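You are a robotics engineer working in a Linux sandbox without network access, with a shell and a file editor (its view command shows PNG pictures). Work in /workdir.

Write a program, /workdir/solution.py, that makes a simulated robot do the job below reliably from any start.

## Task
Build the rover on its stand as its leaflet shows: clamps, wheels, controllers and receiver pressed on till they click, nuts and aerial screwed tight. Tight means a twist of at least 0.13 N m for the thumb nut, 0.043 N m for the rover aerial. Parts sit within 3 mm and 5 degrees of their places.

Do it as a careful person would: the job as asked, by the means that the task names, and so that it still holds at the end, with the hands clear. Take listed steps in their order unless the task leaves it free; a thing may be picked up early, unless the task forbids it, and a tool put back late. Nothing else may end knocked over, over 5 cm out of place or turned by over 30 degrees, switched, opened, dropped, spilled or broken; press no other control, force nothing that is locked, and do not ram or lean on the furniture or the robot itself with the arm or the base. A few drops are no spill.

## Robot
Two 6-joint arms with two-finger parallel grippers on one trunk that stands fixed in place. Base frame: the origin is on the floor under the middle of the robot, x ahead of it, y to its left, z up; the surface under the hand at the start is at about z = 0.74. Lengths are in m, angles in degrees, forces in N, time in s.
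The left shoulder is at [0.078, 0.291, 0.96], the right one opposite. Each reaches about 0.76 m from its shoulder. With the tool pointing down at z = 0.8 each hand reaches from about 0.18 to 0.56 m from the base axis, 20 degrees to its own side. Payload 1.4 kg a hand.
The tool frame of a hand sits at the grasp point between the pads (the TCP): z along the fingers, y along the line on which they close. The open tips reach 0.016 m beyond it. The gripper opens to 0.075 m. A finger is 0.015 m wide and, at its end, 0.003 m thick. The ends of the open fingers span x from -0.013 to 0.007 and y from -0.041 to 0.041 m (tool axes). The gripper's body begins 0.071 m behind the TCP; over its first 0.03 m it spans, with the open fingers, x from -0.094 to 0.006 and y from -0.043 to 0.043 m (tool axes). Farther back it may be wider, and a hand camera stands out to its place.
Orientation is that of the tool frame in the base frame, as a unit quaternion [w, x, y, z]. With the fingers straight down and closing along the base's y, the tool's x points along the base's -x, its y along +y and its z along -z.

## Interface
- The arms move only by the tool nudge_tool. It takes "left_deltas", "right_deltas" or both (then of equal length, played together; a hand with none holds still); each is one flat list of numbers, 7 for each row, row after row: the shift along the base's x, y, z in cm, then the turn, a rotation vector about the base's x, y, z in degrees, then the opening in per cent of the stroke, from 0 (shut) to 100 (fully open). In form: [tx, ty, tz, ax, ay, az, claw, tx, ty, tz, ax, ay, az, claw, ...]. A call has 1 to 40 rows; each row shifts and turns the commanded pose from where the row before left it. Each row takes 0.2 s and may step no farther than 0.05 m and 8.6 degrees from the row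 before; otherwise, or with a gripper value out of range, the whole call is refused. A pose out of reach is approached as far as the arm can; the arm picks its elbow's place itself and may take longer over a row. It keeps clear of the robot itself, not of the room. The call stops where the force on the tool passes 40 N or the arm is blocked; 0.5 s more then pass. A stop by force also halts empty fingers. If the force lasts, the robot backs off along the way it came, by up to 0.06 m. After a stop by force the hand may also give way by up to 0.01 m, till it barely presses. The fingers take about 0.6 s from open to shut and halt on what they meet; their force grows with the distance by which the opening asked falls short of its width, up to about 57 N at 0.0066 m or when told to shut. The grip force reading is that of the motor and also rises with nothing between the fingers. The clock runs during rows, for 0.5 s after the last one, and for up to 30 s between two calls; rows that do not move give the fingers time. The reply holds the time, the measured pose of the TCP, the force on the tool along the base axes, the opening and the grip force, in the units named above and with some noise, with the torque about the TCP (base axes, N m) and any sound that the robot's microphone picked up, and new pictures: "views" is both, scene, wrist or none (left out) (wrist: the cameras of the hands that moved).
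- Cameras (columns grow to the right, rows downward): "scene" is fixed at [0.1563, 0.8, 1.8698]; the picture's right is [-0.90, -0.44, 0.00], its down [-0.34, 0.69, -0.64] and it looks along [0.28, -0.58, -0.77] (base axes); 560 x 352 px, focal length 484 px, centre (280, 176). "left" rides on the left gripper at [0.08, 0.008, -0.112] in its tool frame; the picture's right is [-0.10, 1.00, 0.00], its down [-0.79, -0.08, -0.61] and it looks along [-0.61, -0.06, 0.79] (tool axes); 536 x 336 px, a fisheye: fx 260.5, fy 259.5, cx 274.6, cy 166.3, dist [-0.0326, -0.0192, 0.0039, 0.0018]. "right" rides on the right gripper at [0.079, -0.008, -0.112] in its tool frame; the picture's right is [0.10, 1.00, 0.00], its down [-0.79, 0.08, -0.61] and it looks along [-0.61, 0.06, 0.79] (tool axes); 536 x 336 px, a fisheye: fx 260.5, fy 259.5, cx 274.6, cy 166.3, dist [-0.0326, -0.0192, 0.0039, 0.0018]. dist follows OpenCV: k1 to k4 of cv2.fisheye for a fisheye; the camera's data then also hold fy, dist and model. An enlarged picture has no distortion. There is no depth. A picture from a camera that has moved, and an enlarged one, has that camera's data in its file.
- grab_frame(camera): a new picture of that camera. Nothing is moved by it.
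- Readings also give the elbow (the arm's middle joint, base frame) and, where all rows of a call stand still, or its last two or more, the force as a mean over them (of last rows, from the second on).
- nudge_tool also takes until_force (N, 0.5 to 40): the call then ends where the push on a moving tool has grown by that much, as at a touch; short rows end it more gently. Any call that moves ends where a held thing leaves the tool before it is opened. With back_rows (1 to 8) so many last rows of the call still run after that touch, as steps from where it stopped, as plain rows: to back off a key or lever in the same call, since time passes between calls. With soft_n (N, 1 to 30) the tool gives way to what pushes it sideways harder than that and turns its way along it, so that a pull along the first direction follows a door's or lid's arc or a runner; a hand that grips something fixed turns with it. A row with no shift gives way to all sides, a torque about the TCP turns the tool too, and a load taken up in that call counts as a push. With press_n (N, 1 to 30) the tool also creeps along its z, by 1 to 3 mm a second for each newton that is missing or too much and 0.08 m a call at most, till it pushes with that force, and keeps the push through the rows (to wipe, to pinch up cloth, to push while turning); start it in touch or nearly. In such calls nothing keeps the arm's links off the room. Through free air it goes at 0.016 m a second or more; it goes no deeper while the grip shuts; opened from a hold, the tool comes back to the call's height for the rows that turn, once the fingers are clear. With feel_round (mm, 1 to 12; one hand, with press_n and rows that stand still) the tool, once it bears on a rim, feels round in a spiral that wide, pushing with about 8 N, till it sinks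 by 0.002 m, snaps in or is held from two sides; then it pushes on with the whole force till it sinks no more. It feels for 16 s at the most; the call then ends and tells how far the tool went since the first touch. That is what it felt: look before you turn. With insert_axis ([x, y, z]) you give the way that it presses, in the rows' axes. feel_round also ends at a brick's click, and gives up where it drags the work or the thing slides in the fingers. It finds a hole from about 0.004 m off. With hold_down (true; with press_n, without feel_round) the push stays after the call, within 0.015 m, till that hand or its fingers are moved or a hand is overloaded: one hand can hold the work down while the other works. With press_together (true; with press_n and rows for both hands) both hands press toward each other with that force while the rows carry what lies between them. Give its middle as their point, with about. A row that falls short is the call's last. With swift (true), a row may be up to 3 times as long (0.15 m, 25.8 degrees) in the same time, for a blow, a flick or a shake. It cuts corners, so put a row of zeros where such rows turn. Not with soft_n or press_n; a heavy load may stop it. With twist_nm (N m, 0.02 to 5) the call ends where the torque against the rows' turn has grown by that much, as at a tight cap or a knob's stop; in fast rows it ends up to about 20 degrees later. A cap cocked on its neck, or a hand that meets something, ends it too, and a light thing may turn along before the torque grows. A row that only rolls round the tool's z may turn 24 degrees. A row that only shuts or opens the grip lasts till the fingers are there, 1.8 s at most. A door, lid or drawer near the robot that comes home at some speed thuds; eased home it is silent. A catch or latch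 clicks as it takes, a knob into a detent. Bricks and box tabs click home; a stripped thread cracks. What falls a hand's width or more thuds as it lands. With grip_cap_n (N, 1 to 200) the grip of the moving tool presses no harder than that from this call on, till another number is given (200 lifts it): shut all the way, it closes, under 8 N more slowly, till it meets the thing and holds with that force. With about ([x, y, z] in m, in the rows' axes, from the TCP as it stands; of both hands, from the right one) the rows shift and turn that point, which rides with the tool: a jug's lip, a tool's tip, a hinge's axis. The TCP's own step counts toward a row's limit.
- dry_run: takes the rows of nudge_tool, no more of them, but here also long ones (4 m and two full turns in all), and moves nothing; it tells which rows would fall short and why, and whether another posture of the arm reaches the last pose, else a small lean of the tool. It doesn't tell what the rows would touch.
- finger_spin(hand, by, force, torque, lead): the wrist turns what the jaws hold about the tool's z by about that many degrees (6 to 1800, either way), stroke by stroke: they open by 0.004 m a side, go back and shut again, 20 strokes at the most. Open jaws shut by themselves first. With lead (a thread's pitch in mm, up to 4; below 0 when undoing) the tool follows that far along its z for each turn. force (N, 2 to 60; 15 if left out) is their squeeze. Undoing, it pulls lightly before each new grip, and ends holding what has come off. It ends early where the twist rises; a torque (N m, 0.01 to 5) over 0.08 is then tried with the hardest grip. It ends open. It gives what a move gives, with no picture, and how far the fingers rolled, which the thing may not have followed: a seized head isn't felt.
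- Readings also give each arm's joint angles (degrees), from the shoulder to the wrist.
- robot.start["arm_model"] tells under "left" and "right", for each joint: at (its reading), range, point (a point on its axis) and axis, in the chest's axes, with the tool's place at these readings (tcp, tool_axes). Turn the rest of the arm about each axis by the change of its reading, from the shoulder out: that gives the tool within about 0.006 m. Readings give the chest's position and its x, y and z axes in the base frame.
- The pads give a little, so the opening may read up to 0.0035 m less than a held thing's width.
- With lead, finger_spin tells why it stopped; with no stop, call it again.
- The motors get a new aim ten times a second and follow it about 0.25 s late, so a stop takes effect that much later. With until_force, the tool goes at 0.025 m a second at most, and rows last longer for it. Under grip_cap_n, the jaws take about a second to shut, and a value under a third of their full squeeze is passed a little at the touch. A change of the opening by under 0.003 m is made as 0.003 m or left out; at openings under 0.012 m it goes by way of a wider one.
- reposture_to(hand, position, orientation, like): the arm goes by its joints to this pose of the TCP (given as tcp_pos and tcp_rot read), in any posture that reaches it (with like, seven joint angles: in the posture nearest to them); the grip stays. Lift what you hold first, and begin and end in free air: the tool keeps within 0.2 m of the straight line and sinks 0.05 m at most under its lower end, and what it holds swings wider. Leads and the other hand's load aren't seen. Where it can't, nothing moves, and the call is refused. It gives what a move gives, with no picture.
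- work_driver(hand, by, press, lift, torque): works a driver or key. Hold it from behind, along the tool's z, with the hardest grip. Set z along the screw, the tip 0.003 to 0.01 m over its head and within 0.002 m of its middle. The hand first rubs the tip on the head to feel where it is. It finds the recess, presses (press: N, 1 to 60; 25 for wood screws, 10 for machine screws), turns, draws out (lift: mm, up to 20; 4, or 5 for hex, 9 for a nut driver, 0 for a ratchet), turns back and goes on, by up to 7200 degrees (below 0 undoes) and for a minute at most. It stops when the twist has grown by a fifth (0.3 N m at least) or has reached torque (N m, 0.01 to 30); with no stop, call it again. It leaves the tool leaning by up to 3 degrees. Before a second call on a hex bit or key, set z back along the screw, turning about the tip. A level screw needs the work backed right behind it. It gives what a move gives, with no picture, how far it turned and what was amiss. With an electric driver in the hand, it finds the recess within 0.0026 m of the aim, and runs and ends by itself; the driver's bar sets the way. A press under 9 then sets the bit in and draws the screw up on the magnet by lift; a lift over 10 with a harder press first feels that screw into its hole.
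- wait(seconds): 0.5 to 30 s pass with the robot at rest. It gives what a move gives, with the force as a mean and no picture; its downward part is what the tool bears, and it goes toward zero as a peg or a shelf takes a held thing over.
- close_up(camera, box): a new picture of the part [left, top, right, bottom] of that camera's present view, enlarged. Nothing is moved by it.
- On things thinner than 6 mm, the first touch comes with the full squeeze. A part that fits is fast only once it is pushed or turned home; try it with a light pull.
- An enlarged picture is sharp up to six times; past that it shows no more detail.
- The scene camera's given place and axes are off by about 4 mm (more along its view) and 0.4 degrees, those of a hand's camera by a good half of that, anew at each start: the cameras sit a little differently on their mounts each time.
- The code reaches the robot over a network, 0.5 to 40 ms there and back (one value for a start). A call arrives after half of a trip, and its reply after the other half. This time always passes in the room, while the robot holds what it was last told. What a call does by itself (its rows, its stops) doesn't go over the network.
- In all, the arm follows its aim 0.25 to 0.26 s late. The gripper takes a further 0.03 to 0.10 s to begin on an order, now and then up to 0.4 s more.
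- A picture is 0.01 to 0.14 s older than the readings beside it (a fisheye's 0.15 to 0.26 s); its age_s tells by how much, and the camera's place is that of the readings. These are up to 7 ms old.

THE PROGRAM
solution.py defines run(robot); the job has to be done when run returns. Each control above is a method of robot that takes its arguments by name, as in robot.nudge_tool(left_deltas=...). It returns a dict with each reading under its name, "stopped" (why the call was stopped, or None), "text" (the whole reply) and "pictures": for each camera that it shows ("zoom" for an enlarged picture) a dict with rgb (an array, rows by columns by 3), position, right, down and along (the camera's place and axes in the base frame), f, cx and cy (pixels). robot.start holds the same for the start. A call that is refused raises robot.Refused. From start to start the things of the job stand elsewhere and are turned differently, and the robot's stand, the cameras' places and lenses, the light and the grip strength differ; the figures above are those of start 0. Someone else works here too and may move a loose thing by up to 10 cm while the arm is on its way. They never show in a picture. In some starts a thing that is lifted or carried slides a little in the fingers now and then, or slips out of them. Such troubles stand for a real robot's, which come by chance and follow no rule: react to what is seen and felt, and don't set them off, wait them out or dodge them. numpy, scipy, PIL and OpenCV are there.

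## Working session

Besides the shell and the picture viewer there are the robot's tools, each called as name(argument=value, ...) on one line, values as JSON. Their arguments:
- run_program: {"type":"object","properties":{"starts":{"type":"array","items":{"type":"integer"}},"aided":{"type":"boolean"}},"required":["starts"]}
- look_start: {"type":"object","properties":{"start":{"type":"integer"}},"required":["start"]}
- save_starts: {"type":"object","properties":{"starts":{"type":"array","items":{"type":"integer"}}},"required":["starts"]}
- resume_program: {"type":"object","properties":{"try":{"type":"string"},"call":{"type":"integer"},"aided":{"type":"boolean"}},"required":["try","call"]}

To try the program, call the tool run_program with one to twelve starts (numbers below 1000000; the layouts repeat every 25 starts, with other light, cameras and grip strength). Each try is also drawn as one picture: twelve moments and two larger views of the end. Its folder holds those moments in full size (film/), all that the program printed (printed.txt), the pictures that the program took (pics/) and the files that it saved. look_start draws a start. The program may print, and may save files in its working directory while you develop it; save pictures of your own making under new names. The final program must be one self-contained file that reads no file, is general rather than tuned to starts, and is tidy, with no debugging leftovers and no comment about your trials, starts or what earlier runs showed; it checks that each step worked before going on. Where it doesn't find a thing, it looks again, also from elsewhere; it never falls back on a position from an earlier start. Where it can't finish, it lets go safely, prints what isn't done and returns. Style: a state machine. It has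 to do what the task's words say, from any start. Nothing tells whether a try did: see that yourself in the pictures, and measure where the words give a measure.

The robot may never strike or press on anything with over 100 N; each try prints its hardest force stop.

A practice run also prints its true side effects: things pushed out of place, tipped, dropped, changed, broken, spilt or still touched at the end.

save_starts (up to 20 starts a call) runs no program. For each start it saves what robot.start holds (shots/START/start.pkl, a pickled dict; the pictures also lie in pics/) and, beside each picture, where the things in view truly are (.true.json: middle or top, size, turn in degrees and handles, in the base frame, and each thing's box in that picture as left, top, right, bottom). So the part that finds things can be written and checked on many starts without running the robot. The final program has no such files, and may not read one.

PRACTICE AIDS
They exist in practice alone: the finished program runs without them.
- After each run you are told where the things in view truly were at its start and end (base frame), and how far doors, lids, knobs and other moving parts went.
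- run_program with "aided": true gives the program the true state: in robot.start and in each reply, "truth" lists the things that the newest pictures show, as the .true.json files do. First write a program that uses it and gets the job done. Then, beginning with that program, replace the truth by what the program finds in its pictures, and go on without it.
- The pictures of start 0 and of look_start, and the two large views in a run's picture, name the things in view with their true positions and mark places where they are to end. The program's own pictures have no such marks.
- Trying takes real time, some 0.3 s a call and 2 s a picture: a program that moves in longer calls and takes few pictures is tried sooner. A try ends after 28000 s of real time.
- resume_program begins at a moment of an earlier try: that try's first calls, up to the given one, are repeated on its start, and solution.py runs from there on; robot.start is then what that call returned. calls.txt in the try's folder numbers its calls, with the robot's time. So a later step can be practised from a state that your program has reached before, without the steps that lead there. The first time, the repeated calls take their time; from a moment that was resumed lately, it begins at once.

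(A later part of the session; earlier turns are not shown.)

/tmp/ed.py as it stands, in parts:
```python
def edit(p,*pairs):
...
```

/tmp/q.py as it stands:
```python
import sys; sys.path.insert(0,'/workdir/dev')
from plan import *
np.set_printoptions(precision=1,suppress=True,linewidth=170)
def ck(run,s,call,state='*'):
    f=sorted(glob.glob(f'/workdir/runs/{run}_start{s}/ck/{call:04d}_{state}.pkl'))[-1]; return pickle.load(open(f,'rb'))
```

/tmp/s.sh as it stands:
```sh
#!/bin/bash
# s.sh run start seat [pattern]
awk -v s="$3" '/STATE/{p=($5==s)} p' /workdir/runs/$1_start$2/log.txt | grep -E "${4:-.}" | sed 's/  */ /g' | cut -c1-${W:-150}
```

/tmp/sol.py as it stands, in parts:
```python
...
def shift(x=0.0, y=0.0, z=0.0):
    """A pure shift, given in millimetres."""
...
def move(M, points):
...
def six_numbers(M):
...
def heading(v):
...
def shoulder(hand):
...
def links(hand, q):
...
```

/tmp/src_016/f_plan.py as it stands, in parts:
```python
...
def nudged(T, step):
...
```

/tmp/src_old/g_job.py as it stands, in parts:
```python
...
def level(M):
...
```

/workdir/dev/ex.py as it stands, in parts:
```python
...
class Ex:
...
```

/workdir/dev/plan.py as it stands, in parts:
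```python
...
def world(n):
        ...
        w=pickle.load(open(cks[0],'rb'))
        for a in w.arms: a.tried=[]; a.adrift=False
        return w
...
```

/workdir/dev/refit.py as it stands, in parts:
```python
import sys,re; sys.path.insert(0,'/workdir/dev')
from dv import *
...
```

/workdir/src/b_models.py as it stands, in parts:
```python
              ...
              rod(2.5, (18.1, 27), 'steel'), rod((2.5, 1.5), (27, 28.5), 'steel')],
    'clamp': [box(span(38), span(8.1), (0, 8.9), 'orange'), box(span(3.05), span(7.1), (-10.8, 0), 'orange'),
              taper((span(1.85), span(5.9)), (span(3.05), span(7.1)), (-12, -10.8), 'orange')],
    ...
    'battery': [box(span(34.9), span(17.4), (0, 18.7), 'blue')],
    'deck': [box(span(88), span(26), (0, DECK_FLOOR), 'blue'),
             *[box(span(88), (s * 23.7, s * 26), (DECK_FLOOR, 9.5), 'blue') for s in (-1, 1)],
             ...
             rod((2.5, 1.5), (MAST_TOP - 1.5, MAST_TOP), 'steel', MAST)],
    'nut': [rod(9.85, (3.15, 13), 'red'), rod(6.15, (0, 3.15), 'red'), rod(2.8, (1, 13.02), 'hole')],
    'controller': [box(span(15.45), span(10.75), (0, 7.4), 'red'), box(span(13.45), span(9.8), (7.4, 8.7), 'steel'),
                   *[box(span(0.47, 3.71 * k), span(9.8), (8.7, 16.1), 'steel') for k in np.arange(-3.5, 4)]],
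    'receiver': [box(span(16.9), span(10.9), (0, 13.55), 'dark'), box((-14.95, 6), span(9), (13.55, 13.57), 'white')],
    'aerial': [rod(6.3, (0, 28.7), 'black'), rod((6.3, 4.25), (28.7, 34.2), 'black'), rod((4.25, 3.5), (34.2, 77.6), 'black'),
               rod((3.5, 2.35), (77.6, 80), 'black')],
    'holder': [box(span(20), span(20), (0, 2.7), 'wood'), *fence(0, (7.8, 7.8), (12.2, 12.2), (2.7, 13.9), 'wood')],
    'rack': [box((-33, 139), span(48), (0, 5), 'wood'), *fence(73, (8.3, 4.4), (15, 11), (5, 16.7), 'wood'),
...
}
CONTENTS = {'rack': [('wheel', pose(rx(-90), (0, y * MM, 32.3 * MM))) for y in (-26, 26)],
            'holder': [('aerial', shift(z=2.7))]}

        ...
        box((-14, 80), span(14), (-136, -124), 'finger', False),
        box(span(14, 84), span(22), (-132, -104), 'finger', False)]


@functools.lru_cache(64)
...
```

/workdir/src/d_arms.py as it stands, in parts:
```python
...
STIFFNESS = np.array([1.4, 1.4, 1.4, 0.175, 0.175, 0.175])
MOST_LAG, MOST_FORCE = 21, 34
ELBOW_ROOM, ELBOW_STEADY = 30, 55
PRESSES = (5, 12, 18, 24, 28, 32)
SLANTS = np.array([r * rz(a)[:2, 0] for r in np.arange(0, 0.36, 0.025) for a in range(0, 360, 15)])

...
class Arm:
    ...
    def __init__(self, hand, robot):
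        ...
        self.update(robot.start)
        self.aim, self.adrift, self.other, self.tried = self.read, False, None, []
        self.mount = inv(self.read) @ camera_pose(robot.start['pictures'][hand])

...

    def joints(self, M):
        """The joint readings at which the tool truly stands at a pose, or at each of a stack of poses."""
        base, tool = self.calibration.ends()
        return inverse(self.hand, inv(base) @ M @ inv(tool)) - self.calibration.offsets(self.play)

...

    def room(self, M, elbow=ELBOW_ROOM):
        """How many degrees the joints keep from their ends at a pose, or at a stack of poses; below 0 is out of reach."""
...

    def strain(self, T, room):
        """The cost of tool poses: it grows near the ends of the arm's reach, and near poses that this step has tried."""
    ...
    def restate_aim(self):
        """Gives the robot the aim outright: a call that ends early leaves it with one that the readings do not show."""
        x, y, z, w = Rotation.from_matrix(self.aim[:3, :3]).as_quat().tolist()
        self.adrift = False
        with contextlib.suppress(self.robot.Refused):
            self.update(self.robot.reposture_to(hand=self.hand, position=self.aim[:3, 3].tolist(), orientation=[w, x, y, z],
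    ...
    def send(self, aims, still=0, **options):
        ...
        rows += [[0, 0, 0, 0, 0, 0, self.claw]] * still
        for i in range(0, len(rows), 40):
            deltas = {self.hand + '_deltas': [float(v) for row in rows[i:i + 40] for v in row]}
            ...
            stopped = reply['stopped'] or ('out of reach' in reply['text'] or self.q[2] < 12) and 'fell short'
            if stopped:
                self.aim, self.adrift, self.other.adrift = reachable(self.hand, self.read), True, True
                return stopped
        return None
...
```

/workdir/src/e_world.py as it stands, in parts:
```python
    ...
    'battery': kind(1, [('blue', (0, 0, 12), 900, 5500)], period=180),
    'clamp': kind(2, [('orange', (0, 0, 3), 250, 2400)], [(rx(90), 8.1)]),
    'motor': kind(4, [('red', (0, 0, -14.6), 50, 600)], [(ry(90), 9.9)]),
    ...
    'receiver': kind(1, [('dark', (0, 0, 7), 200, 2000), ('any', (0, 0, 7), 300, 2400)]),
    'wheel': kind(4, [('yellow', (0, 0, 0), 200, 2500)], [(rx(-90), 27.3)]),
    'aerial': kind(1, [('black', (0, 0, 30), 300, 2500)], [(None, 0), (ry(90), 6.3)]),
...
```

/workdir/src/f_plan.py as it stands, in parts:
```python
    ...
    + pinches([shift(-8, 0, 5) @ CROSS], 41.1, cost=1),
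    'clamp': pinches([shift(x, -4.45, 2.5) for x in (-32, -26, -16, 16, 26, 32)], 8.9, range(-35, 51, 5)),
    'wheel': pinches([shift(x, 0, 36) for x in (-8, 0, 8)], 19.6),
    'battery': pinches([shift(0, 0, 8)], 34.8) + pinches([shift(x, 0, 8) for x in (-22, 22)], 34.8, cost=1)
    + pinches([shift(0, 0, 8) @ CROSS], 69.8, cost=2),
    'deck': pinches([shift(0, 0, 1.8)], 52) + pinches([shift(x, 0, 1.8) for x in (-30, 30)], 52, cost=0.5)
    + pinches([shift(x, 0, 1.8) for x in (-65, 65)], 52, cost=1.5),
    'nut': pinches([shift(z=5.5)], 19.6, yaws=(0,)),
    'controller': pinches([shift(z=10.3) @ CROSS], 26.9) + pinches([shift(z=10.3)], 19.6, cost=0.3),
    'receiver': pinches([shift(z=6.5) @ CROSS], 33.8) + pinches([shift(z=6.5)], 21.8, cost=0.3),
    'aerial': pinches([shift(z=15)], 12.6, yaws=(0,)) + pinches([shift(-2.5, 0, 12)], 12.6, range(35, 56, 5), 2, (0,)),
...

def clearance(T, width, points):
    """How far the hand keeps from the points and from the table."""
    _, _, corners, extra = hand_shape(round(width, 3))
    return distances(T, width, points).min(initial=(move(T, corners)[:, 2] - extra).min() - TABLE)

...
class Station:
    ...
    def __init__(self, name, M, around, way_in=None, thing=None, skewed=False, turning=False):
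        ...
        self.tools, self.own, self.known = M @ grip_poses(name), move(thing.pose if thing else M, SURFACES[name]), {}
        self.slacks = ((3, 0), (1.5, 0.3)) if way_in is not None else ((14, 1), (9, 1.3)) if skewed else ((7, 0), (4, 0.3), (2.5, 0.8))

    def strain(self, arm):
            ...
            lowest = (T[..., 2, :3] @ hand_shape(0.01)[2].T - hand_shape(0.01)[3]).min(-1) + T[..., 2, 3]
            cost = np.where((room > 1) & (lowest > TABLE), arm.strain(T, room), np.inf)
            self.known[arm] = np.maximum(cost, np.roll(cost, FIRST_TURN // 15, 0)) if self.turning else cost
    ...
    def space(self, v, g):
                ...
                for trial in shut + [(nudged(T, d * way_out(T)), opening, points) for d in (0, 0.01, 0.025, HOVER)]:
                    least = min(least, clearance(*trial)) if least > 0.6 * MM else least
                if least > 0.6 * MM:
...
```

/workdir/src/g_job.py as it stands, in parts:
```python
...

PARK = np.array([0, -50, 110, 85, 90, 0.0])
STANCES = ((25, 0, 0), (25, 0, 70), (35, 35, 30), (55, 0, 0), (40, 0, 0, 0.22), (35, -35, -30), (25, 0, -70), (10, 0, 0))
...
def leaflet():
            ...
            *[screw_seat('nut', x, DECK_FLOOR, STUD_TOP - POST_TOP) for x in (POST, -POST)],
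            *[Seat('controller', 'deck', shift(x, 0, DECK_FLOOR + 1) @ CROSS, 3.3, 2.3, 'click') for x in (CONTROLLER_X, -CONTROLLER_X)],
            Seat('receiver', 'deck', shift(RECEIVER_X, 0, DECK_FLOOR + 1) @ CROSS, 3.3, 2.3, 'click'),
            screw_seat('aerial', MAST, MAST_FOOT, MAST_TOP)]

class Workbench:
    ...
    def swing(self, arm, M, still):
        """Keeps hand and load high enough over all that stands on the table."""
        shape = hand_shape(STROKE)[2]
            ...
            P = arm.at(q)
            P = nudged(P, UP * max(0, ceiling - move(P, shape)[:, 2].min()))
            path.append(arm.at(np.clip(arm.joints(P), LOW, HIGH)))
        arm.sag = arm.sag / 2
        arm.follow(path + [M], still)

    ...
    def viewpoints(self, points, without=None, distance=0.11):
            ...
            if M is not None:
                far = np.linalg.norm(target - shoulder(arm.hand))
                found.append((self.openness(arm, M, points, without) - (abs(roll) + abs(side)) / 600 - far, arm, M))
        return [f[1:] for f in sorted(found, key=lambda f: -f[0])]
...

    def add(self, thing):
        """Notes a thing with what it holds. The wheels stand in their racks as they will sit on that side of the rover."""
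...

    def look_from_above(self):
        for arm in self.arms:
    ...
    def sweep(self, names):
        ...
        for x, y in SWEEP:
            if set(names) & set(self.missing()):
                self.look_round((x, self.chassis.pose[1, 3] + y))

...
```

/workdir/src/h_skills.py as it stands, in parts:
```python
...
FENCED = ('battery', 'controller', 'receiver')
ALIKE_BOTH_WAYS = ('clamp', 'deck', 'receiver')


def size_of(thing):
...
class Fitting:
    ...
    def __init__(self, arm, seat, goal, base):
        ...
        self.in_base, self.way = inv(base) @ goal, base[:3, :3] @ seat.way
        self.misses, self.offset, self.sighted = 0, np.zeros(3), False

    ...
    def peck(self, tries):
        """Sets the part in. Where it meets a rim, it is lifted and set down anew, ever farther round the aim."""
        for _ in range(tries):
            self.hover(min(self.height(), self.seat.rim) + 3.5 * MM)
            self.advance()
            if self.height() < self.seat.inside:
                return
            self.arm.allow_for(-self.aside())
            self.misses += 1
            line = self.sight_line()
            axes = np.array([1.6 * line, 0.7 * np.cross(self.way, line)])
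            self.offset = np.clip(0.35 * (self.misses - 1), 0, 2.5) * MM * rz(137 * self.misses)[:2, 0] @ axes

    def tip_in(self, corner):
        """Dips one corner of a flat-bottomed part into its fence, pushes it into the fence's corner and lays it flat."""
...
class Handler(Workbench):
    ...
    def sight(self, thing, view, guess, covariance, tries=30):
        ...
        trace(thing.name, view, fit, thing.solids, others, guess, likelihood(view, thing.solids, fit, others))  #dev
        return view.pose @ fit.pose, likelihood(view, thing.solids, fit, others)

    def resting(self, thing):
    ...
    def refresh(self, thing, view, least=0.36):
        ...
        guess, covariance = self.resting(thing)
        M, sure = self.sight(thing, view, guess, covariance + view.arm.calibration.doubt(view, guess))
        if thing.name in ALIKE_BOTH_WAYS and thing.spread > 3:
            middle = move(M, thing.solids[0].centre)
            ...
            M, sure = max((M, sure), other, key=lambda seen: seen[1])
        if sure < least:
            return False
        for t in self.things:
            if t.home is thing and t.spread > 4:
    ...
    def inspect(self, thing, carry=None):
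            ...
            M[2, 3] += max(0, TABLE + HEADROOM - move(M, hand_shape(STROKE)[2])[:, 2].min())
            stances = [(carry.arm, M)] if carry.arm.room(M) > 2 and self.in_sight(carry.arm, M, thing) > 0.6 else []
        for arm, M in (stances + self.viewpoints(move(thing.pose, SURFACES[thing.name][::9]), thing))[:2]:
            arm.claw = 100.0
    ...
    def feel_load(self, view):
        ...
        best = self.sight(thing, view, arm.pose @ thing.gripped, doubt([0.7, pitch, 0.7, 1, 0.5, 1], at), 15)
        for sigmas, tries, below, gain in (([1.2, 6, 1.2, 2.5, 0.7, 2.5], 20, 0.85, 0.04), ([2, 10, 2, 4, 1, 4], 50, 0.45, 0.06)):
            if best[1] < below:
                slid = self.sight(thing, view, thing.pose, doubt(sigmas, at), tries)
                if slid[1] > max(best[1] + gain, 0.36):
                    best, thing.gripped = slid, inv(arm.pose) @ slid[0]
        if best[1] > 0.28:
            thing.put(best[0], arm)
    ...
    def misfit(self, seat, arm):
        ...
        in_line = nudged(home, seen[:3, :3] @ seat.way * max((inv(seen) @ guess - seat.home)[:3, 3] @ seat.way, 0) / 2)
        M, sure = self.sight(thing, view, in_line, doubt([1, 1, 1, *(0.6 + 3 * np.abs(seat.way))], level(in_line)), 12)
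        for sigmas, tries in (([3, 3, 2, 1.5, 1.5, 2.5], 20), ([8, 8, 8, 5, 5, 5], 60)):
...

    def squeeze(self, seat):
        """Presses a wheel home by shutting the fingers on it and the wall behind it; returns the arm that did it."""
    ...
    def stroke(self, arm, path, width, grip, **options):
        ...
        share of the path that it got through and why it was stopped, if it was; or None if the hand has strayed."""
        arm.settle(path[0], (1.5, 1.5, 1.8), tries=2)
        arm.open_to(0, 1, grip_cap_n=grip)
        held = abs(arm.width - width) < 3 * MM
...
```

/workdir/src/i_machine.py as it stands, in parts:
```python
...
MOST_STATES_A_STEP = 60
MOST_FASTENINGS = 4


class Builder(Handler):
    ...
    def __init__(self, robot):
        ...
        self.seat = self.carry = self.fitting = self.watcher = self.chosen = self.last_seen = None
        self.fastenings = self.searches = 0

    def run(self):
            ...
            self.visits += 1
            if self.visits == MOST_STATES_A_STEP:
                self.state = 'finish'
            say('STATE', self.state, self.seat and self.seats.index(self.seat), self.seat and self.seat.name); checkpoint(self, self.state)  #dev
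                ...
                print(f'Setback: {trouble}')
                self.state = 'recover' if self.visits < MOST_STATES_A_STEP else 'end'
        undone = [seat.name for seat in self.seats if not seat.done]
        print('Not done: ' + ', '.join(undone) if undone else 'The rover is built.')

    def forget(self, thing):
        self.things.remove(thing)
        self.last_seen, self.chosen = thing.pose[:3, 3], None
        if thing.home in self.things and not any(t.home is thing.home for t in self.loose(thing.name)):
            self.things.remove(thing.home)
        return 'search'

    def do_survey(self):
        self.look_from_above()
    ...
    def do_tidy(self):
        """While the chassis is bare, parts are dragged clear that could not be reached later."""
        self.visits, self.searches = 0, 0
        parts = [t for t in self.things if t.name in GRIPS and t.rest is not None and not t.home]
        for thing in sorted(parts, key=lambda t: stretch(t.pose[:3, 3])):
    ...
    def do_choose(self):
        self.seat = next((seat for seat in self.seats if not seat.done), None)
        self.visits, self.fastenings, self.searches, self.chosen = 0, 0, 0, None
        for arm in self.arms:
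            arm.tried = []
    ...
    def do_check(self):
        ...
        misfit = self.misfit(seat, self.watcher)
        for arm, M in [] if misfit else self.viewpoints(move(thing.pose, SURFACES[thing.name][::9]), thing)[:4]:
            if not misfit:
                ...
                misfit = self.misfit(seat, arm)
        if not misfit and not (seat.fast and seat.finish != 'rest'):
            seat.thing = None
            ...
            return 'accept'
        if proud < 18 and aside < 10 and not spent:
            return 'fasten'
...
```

```bash
cd /workdir/dev; cp -r ../src /tmp/src_028; cat > /tmp/e.py <<'E'
import sys; sys.path.insert(0,'/workdir/dev')
from ed import edit
edit('b_models.py',
 (("    'clamp': [box(span(38)", "    'deck': [box"),
  """    'clamp': [box(span(37.6), span(8), (0, 8.8), 'orange'), box(span(3), span(7), (-10.7, 0), 'orange'),
              taper((span(1.85), span(5.85)), (span(3), span(7)), (-11.9, -10.7), 'orange')],
    'wheel': [rod(27.7, span(7.95), 'black', sides=48), rod(19.6, span(9.9), 'yellow', sides=36),
              rod(2.6, (-9.92, -5), 'hole'), *[rod((26.8, 25.85), (s * 7.95, s * 9.88), 'black', sides=48) for s in (-1, 1)]],
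    'battery': [box(span(35.15), span(17.5), (0, 18.85), 'blue')],
"""),
 ("[rod(9.85, (3.15, 13), 'red'), rod(6.15, (0, 3.15), 'red'), rod(2.8, (1, 13.02), 'hole')]","[rod(9.92, (3.2, 13.1), 'red'), rod(6.2, (0, 3.2), 'red'), rod(2.8, (1, 13.12), 'hole')]"),
 ("[box(span(16.9), span(10.9), (0, 13.55), 'dark'), box((-14.95, 6), span(9), (13.55, 13.57), 'white')]","[box(span(17.1), span(11), (0, 13.7), 'dark'), box((-15.1, 6.05), span(9.1), (13.7, 13.72), 'white')]"),
 ("[box(span(20), span(20), (0, 2.7), 'wood'), *fence(0, (7.8, 7.8), (12.2, 12.2), (2.7, 13.9), 'wood')]","[box(span(21.8), span(21.8), (0, 3.3), 'wood'), *fence(0, (8.3, 8.3), (13.4, 13.4), (3.3, 13.7), 'wood')]"),
 ("32.3 * MM","33 * MM"),("shift(z=2.7)","shift(z=3.3)"),
 ("        box(span(14, 84), span(22), (-132, -104), 'finger', False)]\n","        box(span(14, 84), span(22), (-132, -104), 'finger', False)]\nPALM_CORNERS = np.vstack([s.corners for s in PALM])\n"),
)
edit('e_world.py',("[(rx(90), 8.1)]","[(rx(90), 8)]"),("[(rx(-90), 27.3)]","[(rx(-90), 27.6)]"))
edit('d_arms.py',
 ("ELBOW_ROOM, ELBOW_STEADY = 30, 55\n","ELBOW_ROOM, ELBOW_STEADY = 30, 55\nTRUNK_RADIUS, WRIST_RADIUS = 0.222, 0.065\n"),
 ("self.aim, self.adrift, self.other, self.tried = self.read, False, None, []","self.aim, self.adrift, self.other, self.tried, self.wall = self.read, False, None, [], -1.0"),
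 ("    def joints(self, M):","    def joints(self, M, least_elbow=0.0):"),
 ("inv(base) @ M @ inv(tool)) - self","inv(base) @ M @ inv(tool), least_elbow) - self"),
 (("    def room(self, M","    def strain("),
 '''    def wall_gap(self, M):
        """How far hand and wrist keep from the wall on the robot's right, at a pose or at a stack of poses."""
        wrist = -M[..., 1, :3] @ (CRANK, 0, HAND) - WRIST_RADIUS
        return M[..., 1, 3] + np.minimum((M[..., 1, :3] @ PALM_CORNERS.T).min(-1), wrist) - self.wall

    def room(self, M, elbow=ELBOW_ROOM):
        """How many degrees the joints keep from their ends at a pose, or at a stack of poses; below 0 is out of reach.
        Every three millimetres that the arm keeps from the trunk and from the wall count as a degree."""
        q = self.joints(M)
        yaw, pitch = np.radians(-SIDE[self.hand] * q[..., 0]), np.radians(q[..., 1:4].sum(-1))
        x, y = np.moveaxis(M[..., :2, 3] - M[..., :2, :3] @ (CRANK, 0, HAND), -1, 0)
        back = WRIST * np.sin(pitch).clip(0)
        trunk_gap = np.hypot(x - back * np.cos(yaw), y - back * np.sin(yaw)) - TRUNK_RADIUS
        return np.min([np.minimum(q - LOW, HIGH - q).min(-1), q[..., 2] + min(self.calibration.x[2], 0) - elbow,
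                       trunk_gap / (3 * MM), self.wall_gap(M) / (3 * MM)], axis=0)

'''),
 ('"""Gives the robot the aim outright: a call that ends early leaves it with one that the readings do not show."""',
  '"""Gives the robot the aim outright: its own creeps away over many rows, and jumps when a call ends early."""'),
 ("        if stopped:\n            raise Trouble(f'the {self.hand} arm {stopped}')","        if stopped:\n            self.tried.append(poses[-1])\n            raise Trouble(f'the {self.hand} arm {stopped}')"),
)
edit('f_plan.py',
 ("shift(x, -4.45, 2.5) for x in (-32, -26, -16, 16, 26, 32)], 8.9,","shift(x, -4.4, 2.5) for x in (-32, -26, -16, 16, 26, 32)], 8.8,"),
 ("for x in (-8, 0, 8)], 19.6)","for x in (-8, 0, 8)], 19.8)"),
 ("pinches([shift(0, 0, 8)], 34.8) + pinches([shift(x, 0, 8) for x in (-22, 22)], 34.8, cost=1)","pinches([shift(0, 0, 8)], 35) + pinches([shift(x, 0, 8) for x in (-22, 22)], 35, cost=1)"),
 ("@ CROSS], 69.8,","@ CROSS], 70.3,"),("pinches([shift(z=5.5)], 19.6,","pinches([shift(z=5.5)], 19.8,"),
 ("@ CROSS], 33.8) + pinches([shift(z=6.5)], 21.8,","@ CROSS], 34.2) + pinches([shift(z=6.5)], 22,"),
 ("def clearance(T, width, points):","def clearance(T, width, points, table=TABLE):"),
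 ("extra).min() - TABLE)","extra).min() - table)"),
 ("        self.slacks = (","        self.table = min(TABLE, self.own[:, 2].min())\n        self.slacks = ("),
 ("(lowest > TABLE)","(lowest > self.table)"),
 ("clearance(*trial))","clearance(*trial, self.table))"),
)
edit('g_job.py',
 ("PARK = np","WALL_BESIDE_CHASSIS = 0.61\nPARK = np"),
 ("@ CROSS, 3.3, 2.3, 'click') for x","@ CROSS, 3.3, 3, 'click') for x"),("@ CROSS, 3.3, 2.3, 'click'),\n","@ CROSS, 3.3, 3, 'click'),\n"),
 ('"""Keeps hand and load high enough over all that stands on the table."""','"""Keeps hand and load off the wall and high enough over all that stands on the table, with the elbow bent."""'),
 ("""            P = nudged(P, UP * max(0, ceiling - move(P, shape)[:, 2].min()))
            path.append(arm.at(np.clip(arm.joints(P), LOW, HIGH)))
""","""            P = nudged(P, (0, max(0, -arm.wall_gap(P)), max(0, ceiling - move(P, shape)[:, 2].min())))
            path.append(arm.at(np.clip(arm.joints(P, min(q[2], ELBOW_STEADY)), LOW, HIGH)))
"""),
 ("""                far = np.linalg.norm(target - shoulder(arm.hand))
                found.append((self.openness(arm, M, points, without) - (abs(roll) + abs(side)) / 600 - far, arm, M))""",
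  """                cost = np.linalg.norm(target - shoulder(arm.hand)) + (abs(roll) + abs(side)) / 600 + arm.strain(M, 90)
                found.append((self.openness(arm, M, points, without) - cost, arm, M))"""),
 (("    def add(self, thing):","    def look_from_above"),
 '''    def add(self, thing, view):
        """Notes a thing with what it holds. The wheels stand in their racks as they will sit on that side of the rover."""
        self.things.append(thing)
        say('   found', thing.name, thing.pose[:3, 3] / MM, thing.merit)  #dev
        if thing.name == 'chassis':
            thing.put(pose(rz(heading(thing.pose[:, 0])), (*thing.pose[:2, 3], TABLE + STAND)))
            self.frame = [thing]
            for arm in self.arms:
                arm.wall = thing.pose[1, 3] - WALL_BESIDE_CHASSIS
        seen = inv(view.pose) @ thing.pose
        for name, M in sorted(CONTENTS.get(thing.name, []), key=lambda held: -paint_match(view, MODELS[held[0]], seen @ held[1], ())):
            if name in self.missing():
                turn = 180 if name == 'wheel' and thing.pose[1, 3] < self.chassis.pose[1, 3] else 0
                self.things.append(Thing(name, thing.pose @ M @ pose(ry(turn)), rest=pose(M[:3, :3], UP * M[2, 3])))
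                self.things[-1].home = thing

    def discover(self, view):
        """Notes all missing things that a view shows."""
        for names in SEARCH_ORDER:
            if self.frame or 'chassis' in names:
                for thing in detect(view, [n for n in names if n in self.missing()], self.things, self.bodies(view)):
                    self.add(thing, view)

'''),
)
E
python /tmp/e.py; cat ed.py; sed -n '/^def paint_match/,/^def /p' ../src/c_vision.py
```

```text
def edit(p,*pairs):
    p='/workdir/src/'+p; s=open(p).read()
    for a,b in pairs:
        if isinstance(a,tuple):
            i=s.index(a[0]); j=s.index(a[1],i) if a[1] else len(s); s=s[:i]+b+s[j:]
        else:
            assert s.count(a)==1,(s.count(a),a); s=s.replace(a,b)
    open(p,'w').write(s)
def paint_match(view, solids, M, others=()):
    """How well the picture has the model's paints where the model is (0 to 1); small patches count extra."""
    points, paint = patches(view, solids, M, others, 400)
    if len(points) < 5:
        return 0.0
    u, v = np.clip(np.round(view.pixel(move(M, points))), 0, view.size - 1).astype(int).T
    return float(np.average(view.paints()[paint, v, u], weights=np.bincount(paint)[paint] ** -0.6))


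def find_edges(view, uv, normal, reach):
```

```bash
cd /workdir/dev; cat > /tmp/e.py <<'E'
import sys; sys.path.insert(0,'/workdir/dev')
from ed import edit
edit('d_arms.py',
 ("self.aim, self.adrift, self.other, self.tried, self.wall = self.read, False, None, [], -1.0","self.aim, self.adrift, self.rows = self.read, False, 0\n        self.other, self.tried, self.wall = None, [], -1.0"),
 ("        self.adrift = False\n        with","        self.adrift, self.rows = False, 0\n        with"),
 ("        for i in range(0, len(rows), 40):","        self.rows += len(rows)\n        for i in range(0, len(rows), 40):"),
 ("MOST_LAG, MOST_FORCE = 21, 34","MOST_LAG, MOST_FORCE, MOST_ROWS = 21, 34, 200"),
)
edit('g_job.py',
 ("        arm.sag = arm.sag / 2\n","        arm.sag, arm.adrift = arm.sag / 2, arm.adrift or arm.rows > MOST_ROWS\n"),
)
edit('h_skills.py',
 ("ALIKE_BOTH_WAYS = ('clamp', 'deck', 'receiver')\n","ALIKE_BOTH_WAYS = ('clamp', 'deck', 'receiver')\nROUND = ('wheel', 'nut', 'aerial')\n"),
 ("self.misses, self.offset, self.sighted","self.pecks, self.offset, self.sighted"),
 (("        for _ in range(tries):\n            self.hover(min","    def tip_in"),
 """        for _ in range(tries):
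            line = self.sight_line()
            axes = np.array([1.6 * line, 0.7 * np.cross(self.way, line)])
            self.offset = np.clip(0.35 * (self.pecks - 1), 0, 2.5) * MM * rz(137 * self.pecks)[:2, 0] @ axes
            self.pecks += 1
            self.hover(min(self.height(), self.seat.rim) + 3.5 * MM)
            self.advance()
            if self.height() < self.seat.inside:
                return
            self.arm.allow_for(-self.aside())

"""),
 ("        return view.pose @ fit.pose, likelihood(view, thing.solids, fit, others)\n",
  "        spin = heading((inv(guess) @ fit.pose)[:, 0]) if thing.name in ROUND else 0\n        return view.pose @ fit.pose @ pose(rz(-spin)), likelihood(view, thing.solids, fit, others)\n"),
 ("""        M, sure = self.sight(thing, view, guess, covariance + view.arm.calibration.doubt(view, guess))
""","""        misread = view.arm.calibration.doubt(view, guess)
        M, sure = self.sight(thing, view, guess, misread + covariance)
        if sure < 0.55 and thing.name in GRIPS:
            askew = self.sight(thing, view, guess, misread + doubt([7, 7, 12, 10, 10, 3], level(guess)), 70)
            M, sure = askew if askew[1] > max(sure + 0.15, 0.6) else (M, sure)
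"""),
 ("        if sure < least:\n            return False\n        for t","        if sure < (0.5 if thing.name == 'wheel' else least):\n            return False\n        for t"),
 ("""            stances = [(carry.arm, M)] if carry.arm.room(M) > 2 and self.in_sight(carry.arm, M, thing) > 0.6 else []
""","""            usable = carry.arm.room(M) > 2 and carry.arm.strain(M, 90) < 1 and self.in_sight(carry.arm, M, thing) > 0.6
            stances = [(carry.arm, M)] if usable else []
"""),
 ("""        for sigmas, tries, below, gain in (([1.2, 6, 1.2, 2.5, 0.7, 2.5], 20, 0.85, 0.04), ([2, 10, 2, 4, 1, 4], 50, 0.45, 0.06)):
            if best[1] < below:
                slid = self.sight(thing, view, thing.pose, doubt(sigmas, at), tries)
                if slid[1] > max(best[1] + gain, 0.36):
""","""        for sigmas, tries, below, gain in (([1.2, 6, 1.2, 2.5, 0.7, 2.5], 20, 0.85, 0.04), ([2, 10, 2, 4, 1, 4], 50, 0.45, 0.06)):
            if best[1] < below:
                slid = self.sight(thing, view, thing.pose, doubt(sigmas, at), tries)
                far = np.linalg.norm(gap(thing.pose @ at, slid[0] @ at)[3:]) > 2.5 * sigmas[3]
                if slid[1] > max(best[1] + gain + 0.15 * far, 0.36):
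"""),
 ("doubt([1, 1, 1, *(0.6 + 3 * np.abs(seat.way))], level(in_line)), 12)","doubt([lean, lean, lean, *(0.6 + 3 * np.abs(seat.way))], level(in_line)), 16)"),
 ("        M, sure = self.sight(thing, view, in_line,","        lean = 1 if seat.fast else 3\n        M, sure = self.sight(thing, view, in_line,"),
 ("    def squeeze(self, seat):",'''    def second_look(self, seat):
        """The misfit of a part as it shows from higher up, or None."""
        for arm, M in self.viewpoints(move(seat.thing.pose, SURFACES[seat.name][::9]), seat.thing)[:4]:
            self.travel(arm, M, 2)
            misfit = self.misfit(seat, arm)
            if misfit:
                return misfit
        return None

    def squeeze(self, seat):'''),
 ("        arm.settle(path[0], (1.5, 1.5, 1.8), tries=2)\n","        if arm.rows > MOST_ROWS:\n            arm.restate_aim()\n        arm.settle(path[0], (1.5, 1.5, 1.8), tries=2)\n"),
)
edit('i_machine.py',
 ("MOST_FASTENINGS = 4\n","MOST_SETBACKS_A_STEP = 8\nMOST_FASTENINGS = 4\n"),
 ("self.fastenings = self.searches = 0","self.fastenings = self.searches = self.setbacks = 0"),
 ("                self.state = 'recover' if self.visits < MOST_STATES_A_STEP else 'end'\n",
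  "                self.setbacks += 1\n                self.state = 'end' if self.state == 'finish' else 'recover'\n"),
 ("            if self.visits == MOST_STATES_A_STEP:\n","            if self.visits > MOST_STATES_A_STEP or self.setbacks > MOST_SETBACKS_A_STEP:\n"),
 (("    def forget(self, thing):","    def do_survey"),'''    def forget(self, thing):
        """Has a part looked for anew, along with the rack or holder that it stood in."""
        gone = [t for t in self.things if t is thing or thing.home and t.parent is None and thing.home in (t, t.home)]
        self.things = [t for t in self.things if t not in gone]
        self.last_seen, self.chosen = thing.pose[:3, 3], None
        return 'search'

'''),
 ("        self.visits, self.searches = 0, 0\n","        self.visits = self.searches = self.setbacks = 0\n"),
 ("        self.visits, self.fastenings, self.searches, self.chosen = 0, 0, 0, None\n","        self.visits = self.fastenings = self.searches = self.setbacks = 0\n        self.chosen = None\n"),
 ("        if set(names) & set(self.missing()):\n            self.look_from_above()","        if {*names, *CONTENTS} & set(self.missing()):\n            self.look_from_above()"),
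 (("        for arm, M in [] if misfit","        if not misfit and not"),"""        if not misfit or misfit[1] > 3.5 or self.fastenings and not seat.fast:
            misfit = self.second_look(seat) or misfit
"""),
 ("if proud < 18 and aside < 10 and not spent:","if proud < 18 and aside < (4.5 if seat.finish == 'screw' else 10) and not spent:"),
)
E
python /tmp/e.py; cat full.py; sed -n '/def begin/,$p' harness.py; cat > /tmp/t.py <<'E'
exec(open('/tmp/q.py').read())
E
python /tmp/t.py
```

```text
import sys; sys.path.insert(0,'/workdir/dev')
from harness import *
from i_machine import *
ONLY={}
def run(robot):
    choose,finish=Builder.do_choose,Builder.do_finish
    def do_choose(self):
        for i,s in enumerate(self.seats): s.done|=i not in ONLY.get(start_no()%25,range(18))
        return choose(self)
    def do_finish(self):
        if self.seat and not self.seat.done and self.seat.name!='deck':
            say('SKIPPED',self.seats.index(self.seat),self.seat.name); print('SKIPPED',self.seats.index(self.seat),self.seat.name)
            self.seat.done=True; self.visits=0
            if any(a.load for a in self.arms): finish(self)
            return 'choose'
        return finish(self)
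    Builder.do_choose,Builder.do_finish=do_choose,do_finish
    begin(robot,Builder).run()
def begin(robot,cls):
    """A fresh job, or the one saved at the moment that this run resumes from."""
    if robot.start['t']>0:
        best=None
        for f in sorted(glob.glob('/workdir/runs/*/ck/*.pkl'),key=os.path.getmtime):
            if f.split('/')[3].split('_start')[1].split('_')[0]==os.getcwd().split('_start')[1].split('_')[0] and f.split('/')[3][:3]+'/'+f.split('/')[-1][:4] in open('/workdir/dev/resume.txt').read().split(): best=f
        job=pickle.load(open(best,'rb')); H.link=Link(robot,job.robot); job.robot=H.link
        for a in job.arms: a.robot=H.link
        say('resumed',best)
        return job
    H.link=Link(robot); return cls(H.link)
```

```bash
cd /workdir/dev; sed -i "s/self.seat.done=True; self.visits=0/self.seat.done=True; self.visits=self.setbacks=0/" full.py; sed -i "s/for a in w.arms: a.tried=\[\]; a.adrift=False/for a in w.arms: a.tried=[]; a.adrift=False; a.rows=0; a.wall=w.chassis.pose[1,3]-WALL_BESIDE_CHASSIS\n        w.seats=leaflet()\n        for t in w.things:\n            if t.name in KINDS and t.rest is not None and not t.home: t.rest=KINDS[t.name].rests[0]/" plan.py; sed -n '/^if __name__/,$p' plan.py; (RUN=028 timeout 570 python plan.py 50 51 52 53 54 55 > /tmp/p1.txt 2>&1 &  RUN=028 timeout 570 python plan.py 56 57 58 59 60 61 > /tmp/p2.txt 2>&1; wait); cat /tmp/p1.txt /tmp/p2.txt | cut -c1-170 | head -24; wc -l /tmp/p?.txt
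```

```text
if __name__=='__main__':
  for n in sys.argv[1:]:
    w=world(int(n)); print('start',n,w.chassis.pose[:2,3]*1000)
    w.seats=leaflet()
    for p in w.seats[:int(os.environ.get('UPTO',99))]:
        t0=time.time(); line=''; ts=w.loose(p.name)
        if not ts: print(p.name,'missing'); continue
        for k in range(4):
            c=w.route(ts,p)
            if c is None:
                t=ts[0]; d=bd(w,t); line+=f' DRAG{t.pose[:2,3]*1000}'
                if d is None: line+=' NONE'; break
                t.put(nudged(t.pose,(d[2]-d[1])[:3,3])); line+=f' {d[0].hand[0]} {desc(d[1])} {(d[2]-d[1])[:2,3]*1000}'; continue
            t=c.take.thing; ts=[t]
            line+=f" | {c.arm.hand[0]} w{c.take.width*1000:.0f} {desc(c.take.tool)} > {desc(c.leave.tool)} {'stage' if c.staged else 'fit'} {c.cost:.1f}"
            t.put(c.leave.part); t.home=None; t.rest=KINDS[t.name].rests[0]
            if not c.staged: break
        t.put(w.base_of(p).pose@p.home,w.chassis)
        p.done=True
        if p.name=='deck': w.frame.append(t)
        if p.finish=='squeeze':
            t1=time.time(); t.put(w.chassis.pose@nudged(p.home,MM*p.way),w.chassis); hub=p.home[:3,3]+11*MM*p.way
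            V=list(itertools.islice(vices(w.arms,w.chassis.pose,hub,w.points()),3))
            for a,T,o in V[:1]:
                L=inv(w.chassis.pose)@T
                line+=f' VICE{len(V)} {a.hand[0]} {desc(T)} yaw{heading(T[:,1])-90:.0f} tilt{np.degrees(T[2,1]):.0f} o{o*1000:.0f} at{np.round((move(L,np.array([0,0,.016]))-hub)*1000)} room{a.room(T):.0f} {time.time()-t1:.1f}s'
            if not V: line+=' NOVICE'
            t.put(w.chassis.pose@p.home,w.chassis)
        if p.finish in('poke','click','squeeze'):
            way=w.chassis.pose[:3,:3]@p.way; pt=t.pose[:3,3]+way*(move(pose(t.pose[:3,:3]),SURFACES[t.name])@way).max()
            k=next(pokes(w.arms,pt,-way,w.points(t),26),None); line+=' poke '+(f'{k[0].hand[0]} {desc(k[1])} {frc(*k,-way,pt)}' if k else 'NONE')
            if c and p.finish=='click': line+=' hand '+frc(c.arm,c.leave.tool,-way,t.pose[:3,3])
        if p.finish=='screw':
            a,T=best_arc(w.arms,Station(p.name,t.pose,w.points(t),UP)); line+=f' arc {a and a.hand[0]} {15*len(T)-15} {len(T) and desc(T[0])}'
        print(f'{p.name:10s}{time.time()-t0:4.1f}s',line,flush=True)
start 50 [597.3  -71.53]
motor      2.9s  | l w5 lean 48 az -21 > lean 48 az -42 fit 2.1
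motor      4.3s  | r w5 lean 36 az  42 > lean 36 az  59 fit 1.4
motor      0.8s  | l w5 lean 32 az -47 > lean 31 az -73 fit 0.4
motor      0.1s  | r w5 lean 20 az  78 > lean 20 az  90 fit 0.1
clamp     29.1s  | l w9 lean 20 az -19 > lean 20 az-100 stage 1.1 | l w9 lean 35 az-100 > lean 80 az -36 fit 0.9 poke r lean 45 az  45 12/32N@0.35
clamp      0.8s  | r w9 lean 29 az  14 > lean 83 az -30 fit 3.4 poke r lean 20 az  30 24/32N@0.10
wheel      2.0s  | l w20 lean 55 az  -7 > lean 55 az  -0 fit 1.8 VICE3 l lean 50 az -22 yaw-20 tilt-2 o37 at[ -9. -14.   3.] room22 1.5s poke l lean 70 az -60 24/32N@0.18
wheel      2.0s  | r w20 lean 45 az  -0 > lean 45 az  -0 fit 1.1 VICE3 r lean 40 az  29 yaw26 tilt2 o39 at[-10.  14.   2.] room34 0.8s poke r lean 70 az  60 24/32N@0.12
wheel      1.3s  | l w20 lean 30 az  -7 > lean 30 az  -0 fit 1.1 VICE3 l lean 30 az -24 yaw-20 tilt-3 o36 at[-13. -13.   1.] room38 0.8s poke l lean 70 az -75 32/32N@0.00
wheel      1.7s  | r w20 lean 15 az   1 > lean 15 az  -0 fit 0.9 VICE3 r lean 30 az  24 yaw19 tilt3 o36 at[-13.  13.   1.] room54 0.9s poke r lean 65 az  75 28/32N@0.05
battery    0.2s  | r w35 lean 35 az  26 > lean 35 az  -0 fit 0.5
deck       0.2s  | r w52 lean 50 az -23 > lean 50 az  -0 fit 1.0
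nut        0.8s  | r w20 lean 45 az  77 > lean 45 az  45 fit 0.4 arc r 75 lean 55 az  60
nut        1.5s  | r w20 lean 25 az-103 > lean 25 az  45 fit 0.3 arc r 105 lean 45 az  75
controller 1.1s  | r w27 lean 50 az  47 > lean 50 az  -0 fit 1.7 poke r lean 40 az -15 12/32N@0.35 hand 12/32N@0.35
controller 2.0s  | l w20 lean 40 az  -3 > lean 40 az -20 stage 0.9 | r w27 lean 35 az  70 > lean 35 az  -0 fit 0.2 poke r lean 30 az  45 18/32N@0.25 hand 12/32N@0.33
receiver   2.5s  | l w22 lean 30 az   5 > lean 30 az  60 stage 1.4 | r w34 lean 30 az -30 > lean 30 az  -0 fit 0.8 poke r lean 20 az  30 24/32N@0.10 hand 18/32N@0.23
aerial     2.2s  | l w13 lean 15 az  -1 > lean 15 az -75 stage 0.4 | r w13 lean 55 az  90 > lean 55 az  45 fit 0.4 arc r 60 lean 50 az  45
start 51 [605.57 -31.81]
motor      3.0s  | l w5 lean 41 az -21 > lean 41 az -49 fit 2.0
motor      3.8s  | r w5 lean 41 az  39 > lean 41 az  49 fit 1.5
motor      1.6s  | l w5 lean 32 az -39 > lean 31 az -73 fit 0.4
motor      0.6s  | r w5 lean 22 az  68 > lean 22 az  65 fit 0.3
   19 /tmp/p0.txt
  114 /tmp/p1.txt
  119 /tmp/p2.txt
   19 /tmp/p3.txt
    6 /tmp/p4.txt
    5 /tmp/p5.txt
   19 /tmp/p6.txt
   11 /tmp/p7.txt
    4 /tmp/p8.txt
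    8 /tmp/p9.txt
  324 total
```

```bash
cat /tmp/p1.txt /tmp/p2.txt | grep -E "^start|NONE|DRAG|missing|NOVICE|Error|^[a-z]+ +[1-9][0-9]+\.[0-9]s|(fit|stage) ([3-9]|[1-9][0-9])\.|arc . (0|15|30|45) " | cut -c1-190
```

```text
start 50 [597.3  -71.53]
clamp     29.1s  | l w9 lean 20 az -19 > lean 20 az-100 stage 1.1 | l w9 lean 35 az-100 > lean 80 az -36 fit 0.9 poke r lean 45 az  45 12/32N@0.35
clamp      0.8s  | r w9 lean 29 az  14 > lean 83 az -30 fit 3.4 poke r lean 20 az  30 24/32N@0.10
start 51 [605.57 -31.81]
deck       2.0s  | r w52 lean 49 az  43 > lean 50 az 100 stage 5.0 | l w52 lean 50 az -80 > lean 50 az   0 fit 0.8
aerial     1.7s  | l w13 lean 34 az   1 > lean 35 az -90 stage 0.8 | r w13 lean 55 az  75 > lean 55 az  45 fit 0.6 arc r 30 lean 50 az  45
start 52 [612.23 -84.28]
aerial     1.7s  | l w13 lean 25 az   4 > lean 25 az -75 stage 0.6 | r w13 lean 55 az  75 > lean 55 az  45 fit 0.5 arc r 45 lean 50 az  45
start 53 [529.63  22.3 ]
clamp     80.0s  | r w9 lean 41 az  83 > lean 40 az 120 stage 2.4 | r w9 lean 35 az 120 > lean 80 az  35 fit 1.0 poke l lean 40 az -45 12/32N@0.35
start 54 [563.55   6.69]
clamp     15.3s  | r w9 lean 30 az  86 > lean 79 az  31 fit 1.9 poke l lean 40 az -45 12/32N@0.35
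start 55 [ 545.78 -181.29]
clamp     19.7s  | r w9 lean 25 az   4 > lean 25 az -40 stage 1.2 | r w9 lean 35 az -40 > lean 80 az -36 fit 1.1 poke r lean 30 az   0 18/32N@0.28
start 56 [ 551.67 -179.65]
clamp     19.2s  | r w9 lean 20 az   1 > lean 20 az -40 stage 1.3 | r w9 lean 35 az -40 > lean 80 az -36 fit 1.1 poke r lean 30 az  45 18/32N@0.23
start 57 [ 501.44 -182.58]
start 58 [ 599.81 -129.91]
clamp     23.1s  | r w9 lean 15 az   1 > lean 15 az  80 stage 1.0 | r w9 lean 35 az  80 > lean 80 az  36 fit 0.9 poke r lean 45 az  45 12/32N@0.35
controller173.0s  DRAG[ 736.25 -110.28] NONE poke r lean 30 az  60 18/32N@0.20
start 59 [ 607.96 -130.08]
battery    1.4s  | l w70 lean 51 az  -2 > lean 50 az -50 stage 3.9 | r w35 lean 35 az  40 > lean 35 az  -0 fit 0.2
start 60 [557.64 -72.22]
clamp      2.9s  DRAG[ 639.85 -319.59] r lean 40 az   0 [  0. -30.] DRAG[ 639.85 -349.59] r lean 40 az   0 [-15.   -25.98] DRAG[ 624.85 -375.57] r lean 30 az -15 [15.   25.98] DRAG[ 639.85 -
start 61 [ 566.14 -176.34]
```

```bash
cd /workdir/dev; grep -A8 "start 60" /tmp/p2.txt | cut -c1-200 | tail -4; cat > /tmp/t.py <<'E'
exec(open('/tmp/q.py').read())
import d_arms
w=world(60)
for p in w.seats[:5]:
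    t=w.loose(p.name)[0] if p.name=='motor' else min(w.loose('clamp'),key=lambda t:stretch(t.pose[:3,3])); t.put(w.base_of(p).pose@p.home,w.chassis); p.done=True
p=w.seats[5]
for R in (0.222,0.20,0.18,0.0):
    d_arms.TRUNK_RADIUS=R
    for st in w.targets(p):
        for a in w.arms:
            H=[(g,st.hold(a,g)) for g in range(len(GRIPS['clamp']))]; H=sorted([(h.cost,g,h) for g,h in H if h],key=lambda h:h[0])
            out=[]
            for c,g,h in H[:3]:
                L=links(a.hand,a.joints(h.tool)); out.append(f'{desc(h.tool)} c{c:.1f} w3{L[3][:3,3]/MM} w4{L[4][:3,3]/MM}')
            print(R,a.hand,len(H),out[:1])
E
RUN=028 python /tmp/t.py; grep -E "TROUBLE" ../runs/028_start{60,53}/log.txt | cut -c1-170 | awk '!s[$3$4$5$6$7$8$9$13$14$15]++'
```

```text
clamp      3.6s  | l w9 lean 35 az  67 > lean 80 az -36 fit 1.4 poke r lean 40 az  45 12/32N@0.35
   force 0.0
   force 0.0
   force 0.0
0.222 left 69 ['lean 81 az -10 c0.4 w3[263.5 -58.2 864.9] w4[ 299.5 -121.6  852.5]']
0.222 right 72 ['lean 82 az -20 c0.3 w3[ 284.9 -129.8  853.7] w4[339.8 -88.2 826.6]']
0.222 left 88 ['lean 80 az   5 c0.3 w3[272.  -45.7 866.1] w4[ 309.1 -106.2  845.2]']
0.222 right 75 ['lean 79 az -21 c0.1 w3[331.1   5.9 873.5] w4[371.5  51.5 831.4]']
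0.2 left 69 ['lean 83 az -25 c0.3 w3[260.1 -12.2 854.3] w4[299.9 -74.4 848.9]']
0.2 right 72 ['lean 80 az  -5 c0.2 w3[297.8 -95.6 847.9] w4[350.4 -50.4 822.2]']
0.2 left 88 ['lean 80 az   5 c0.2 w3[258.6  41.9 870.4] w4[302.5 -15.2 853.5]']
0.2 right 75 ['lean 79 az -15 c0.1 w3[320.8  -9.3 868.1] w4[363.8  38.6 831.5]']
0.18 left 69 ['lean 83 az -25 c0.3 w3[260.1 -12.2 854.3] w4[299.9 -74.4 848.9]']
0.18 right 72 ['lean 80 az  -5 c0.2 w3[297.8 -95.6 847.9] w4[350.4 -50.4 822.2]']
0.18 left 88 ['lean 80 az   5 c0.2 w3[259.1  36.3 870.3] w4[302.5 -21.2 853.1]']
0.18 right 75 ['lean 79 az -10 c0.1 w3[310.7 -39.1 861.7] w4[357.    9.1 830.1]']
0.0 left 69 ['lean 83 az -25 c0.3 w3[260.1 -12.2 854.3] w4[299.9 -74.4 848.9]']
0.0 right 72 ['lean 80 az  -5 c0.2 w3[297.8 -95.6 847.9] w4[350.4 -50.4 822.2]']
0.0 left 88 ['lean 80 az   5 c0.2 w3[259.1  36.3 870.3] w4[302.5 -21.2 853.1]']
0.0 right 75 ['lean 80 az  -0 c0.1 w3[298.9 -59.2 856.2] w4[347.7 -10.1 830.1]']
../runs/028_start60/log.txt:[279 488s] TROUBLE the left arm stopped in row 29 (left hand): the arm was blocked (arm near the robot's body); the commanded pose is now the 
../runs/028_start60/log.txt:[281 494s] TROUBLE the left arm fell short
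../runs/028_start60/log.txt:[748 1206s] TROUBLE the nut does not go into its seat
../runs/028_start53/log.txt:[286 599s] TROUBLE the right arm fell short
../runs/028_start53/log.txt:[1145 1992s] TROUBLE the receiver does not go into its seat
```

```bash
cd /workdir/dev; cat >> /tmp/t.py <<'E'
d_arms.TRUNK_RADIUS=0.222
t=w.loose('clamp')[0]; print('clamp',six_numbers(t.pose),heading(t.pose[:,0]),[(u.name,u.pose[:3,3]/MM) for u in w.things if np.linalg.norm((u.pose-t.pose)[:3,3])<0.15])
s=w.sources([t],(0,))[0]
for a in w.arms:
    H=[(g,s.hold(a,g)) for g in range(len(GRIPS['clamp']))]; print(a.hand,np.isfinite(s.strain(a)).sum(),[(g,desc(h.tool),round(h.cost,1)) for g,h in H if h][:8])
T=w.targets(p); around=w.points(t)
stages=[Station(t.name,P,around,UP) for P in w.staging_places(t)]
c1=np.array([hope(w.arms,[s],[x]) for x in stages]); c2=np.array([hope(w.arms,[x],T) for x in stages]); print(len(stages),np.isfinite(c1).sum(),np.isfinite(c2).sum(),np.isfinite(c1+c2).sum())
for i in np.argsort(c1+c2)[:14]:
    f=best_carry(w.arms,[s],[stages[i]]); g=best_carry(w.arms,[Station(t.name,stages[i].pose,around)],T); print(stages[i].pose[:2,3]/MM,round(heading(stages[i].pose[:,0])),round(c1[i],2),round(c2[i],2),f and round(f.cost,1),g and round(g.cost,1))
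E
RUN=028 python /tmp/t.py | tail -18 | sed 's/np.float64//g'
```

```text
clamp [  68.8  -72.6  -70.9  639.9 -319.6  746.9] -93.13142068387803 [('nut', array([ 590.5, -295.8,  738.8])), ('clamp', array([ 639.9, -319.6,  746.9]))]
left 0 []
right 0 []
201 0 199 0
[ 320.  -492.2] 0 inf 0.44 None 0.5
[ 320.  -292.2] 0 inf 0.53 None 0.6
[320.  -52.2] 0 inf 0.44 None 0.5
[320.  147.8] 0 inf 0.55 None 0.6
[ 360.  -252.2] 0 inf 0.45 None 0.5
[360.   67.8] 0 inf 0.46 None 0.5
[ 400.  -492.2] 0 inf 0.44 None 0.5
[400.   27.8] 0 inf 0.46 None 0.5
[400.  227.8] 0 inf 0.54 None 0.5
[ 480.  -252.2] 0 inf 0.43 None 0.5
[520.   27.8] 0 inf 0.65 None 1.4
[560.   27.8] 0 inf inf None None
[ 320.  -372.2] 20 inf 0.5 None 0.6
[ 320.  -172.2] 20 inf 0.48 None 0.6
```

```bash
cd /workdir/dev; cat > /tmp/t.py <<'E'
exec(open('/tmp/q.py').read())
w=world(60)
t=max(w.loose('clamp'),key=lambda t:t.pose[0,3]); print(w.awkward(t))
for sk in (0,-15,15,-30,30):
    s=w.sources([t],(sk,))[0]; a=w.arms[1]
    H=[(g,s.hold(a,g)) for g in range(len(GRIPS['clamp']))]; print(sk,np.isfinite(s.strain(a)).sum(),[(g,desc(h.tool),round(h.cost,1)) for g,h in H if h][:5])
E
RUN=028 python /tmp/t.py | sed 's/np.float64//g'; W=120 /tmp/s.sh 028 60 5 "ROUTE|dragged|TROUBLE|grip" | head -12;  W=120 /tmp/s.sh 028 60 None "found|dragged|TROUBLE|grip" | grep -v see | grep -E "clamp|drag"
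```

```text
True
0 0 []
-15 0 []
15 0 []
-30 21 []
30 17 []
[316 598s] ROUTE left 8.9 0.71 [320.43 203.95 748. ]
[319 605s] ROUTE left 8.9 0.66 [319.98 204.32 748.23]
[327 614s] grip 8.1 for 8.9 [ 0.64 0.8 -0.01 -1.8 1.08 1.11]
[13 6s] found clamp [ 685.98 -151.56 747.94] 0.78
[13 6s] found clamp [320.43 203.95 748. ] 0.73
[71 144s] dragged 0.0 [ 1.08 -0.99 0.98 0.96 7.21 4.53] [-45.3 -76.17 0.51]
[76 151s] found clamp [ 659.85 -216.41 746.99] 0.67
[85 167s] dragged 0.0 [-0.37 -0.3 -0.19 0.24 0.51 -1.31] [-22.86 -86.33 0.19]
[89 173s] found clamp [ 635.06 -269.29 747.05] 0.68
[102 192s] dragged 0.0 [-0.18 -1.68 0.33 6.04 4.4 10.07] [ 7.76 -28.98 0. ]
[107 201s] found clamp [ 651.64 -285.27 746.99] 0.75
[116 218s] dragged 0.0 [-0.24 -0.11 -0.22 1.7 1.59 -0.6 ] [-15.53 -57.96 0. ]
[121 224s] found clamp [ 639.85 -319.59 746.95] 0.74
[133 254s] dragged 0.0 [-0.12 -0.94 -0.77 3.39 -2.71 3.82] [-85.61 80.48 2.07]
```

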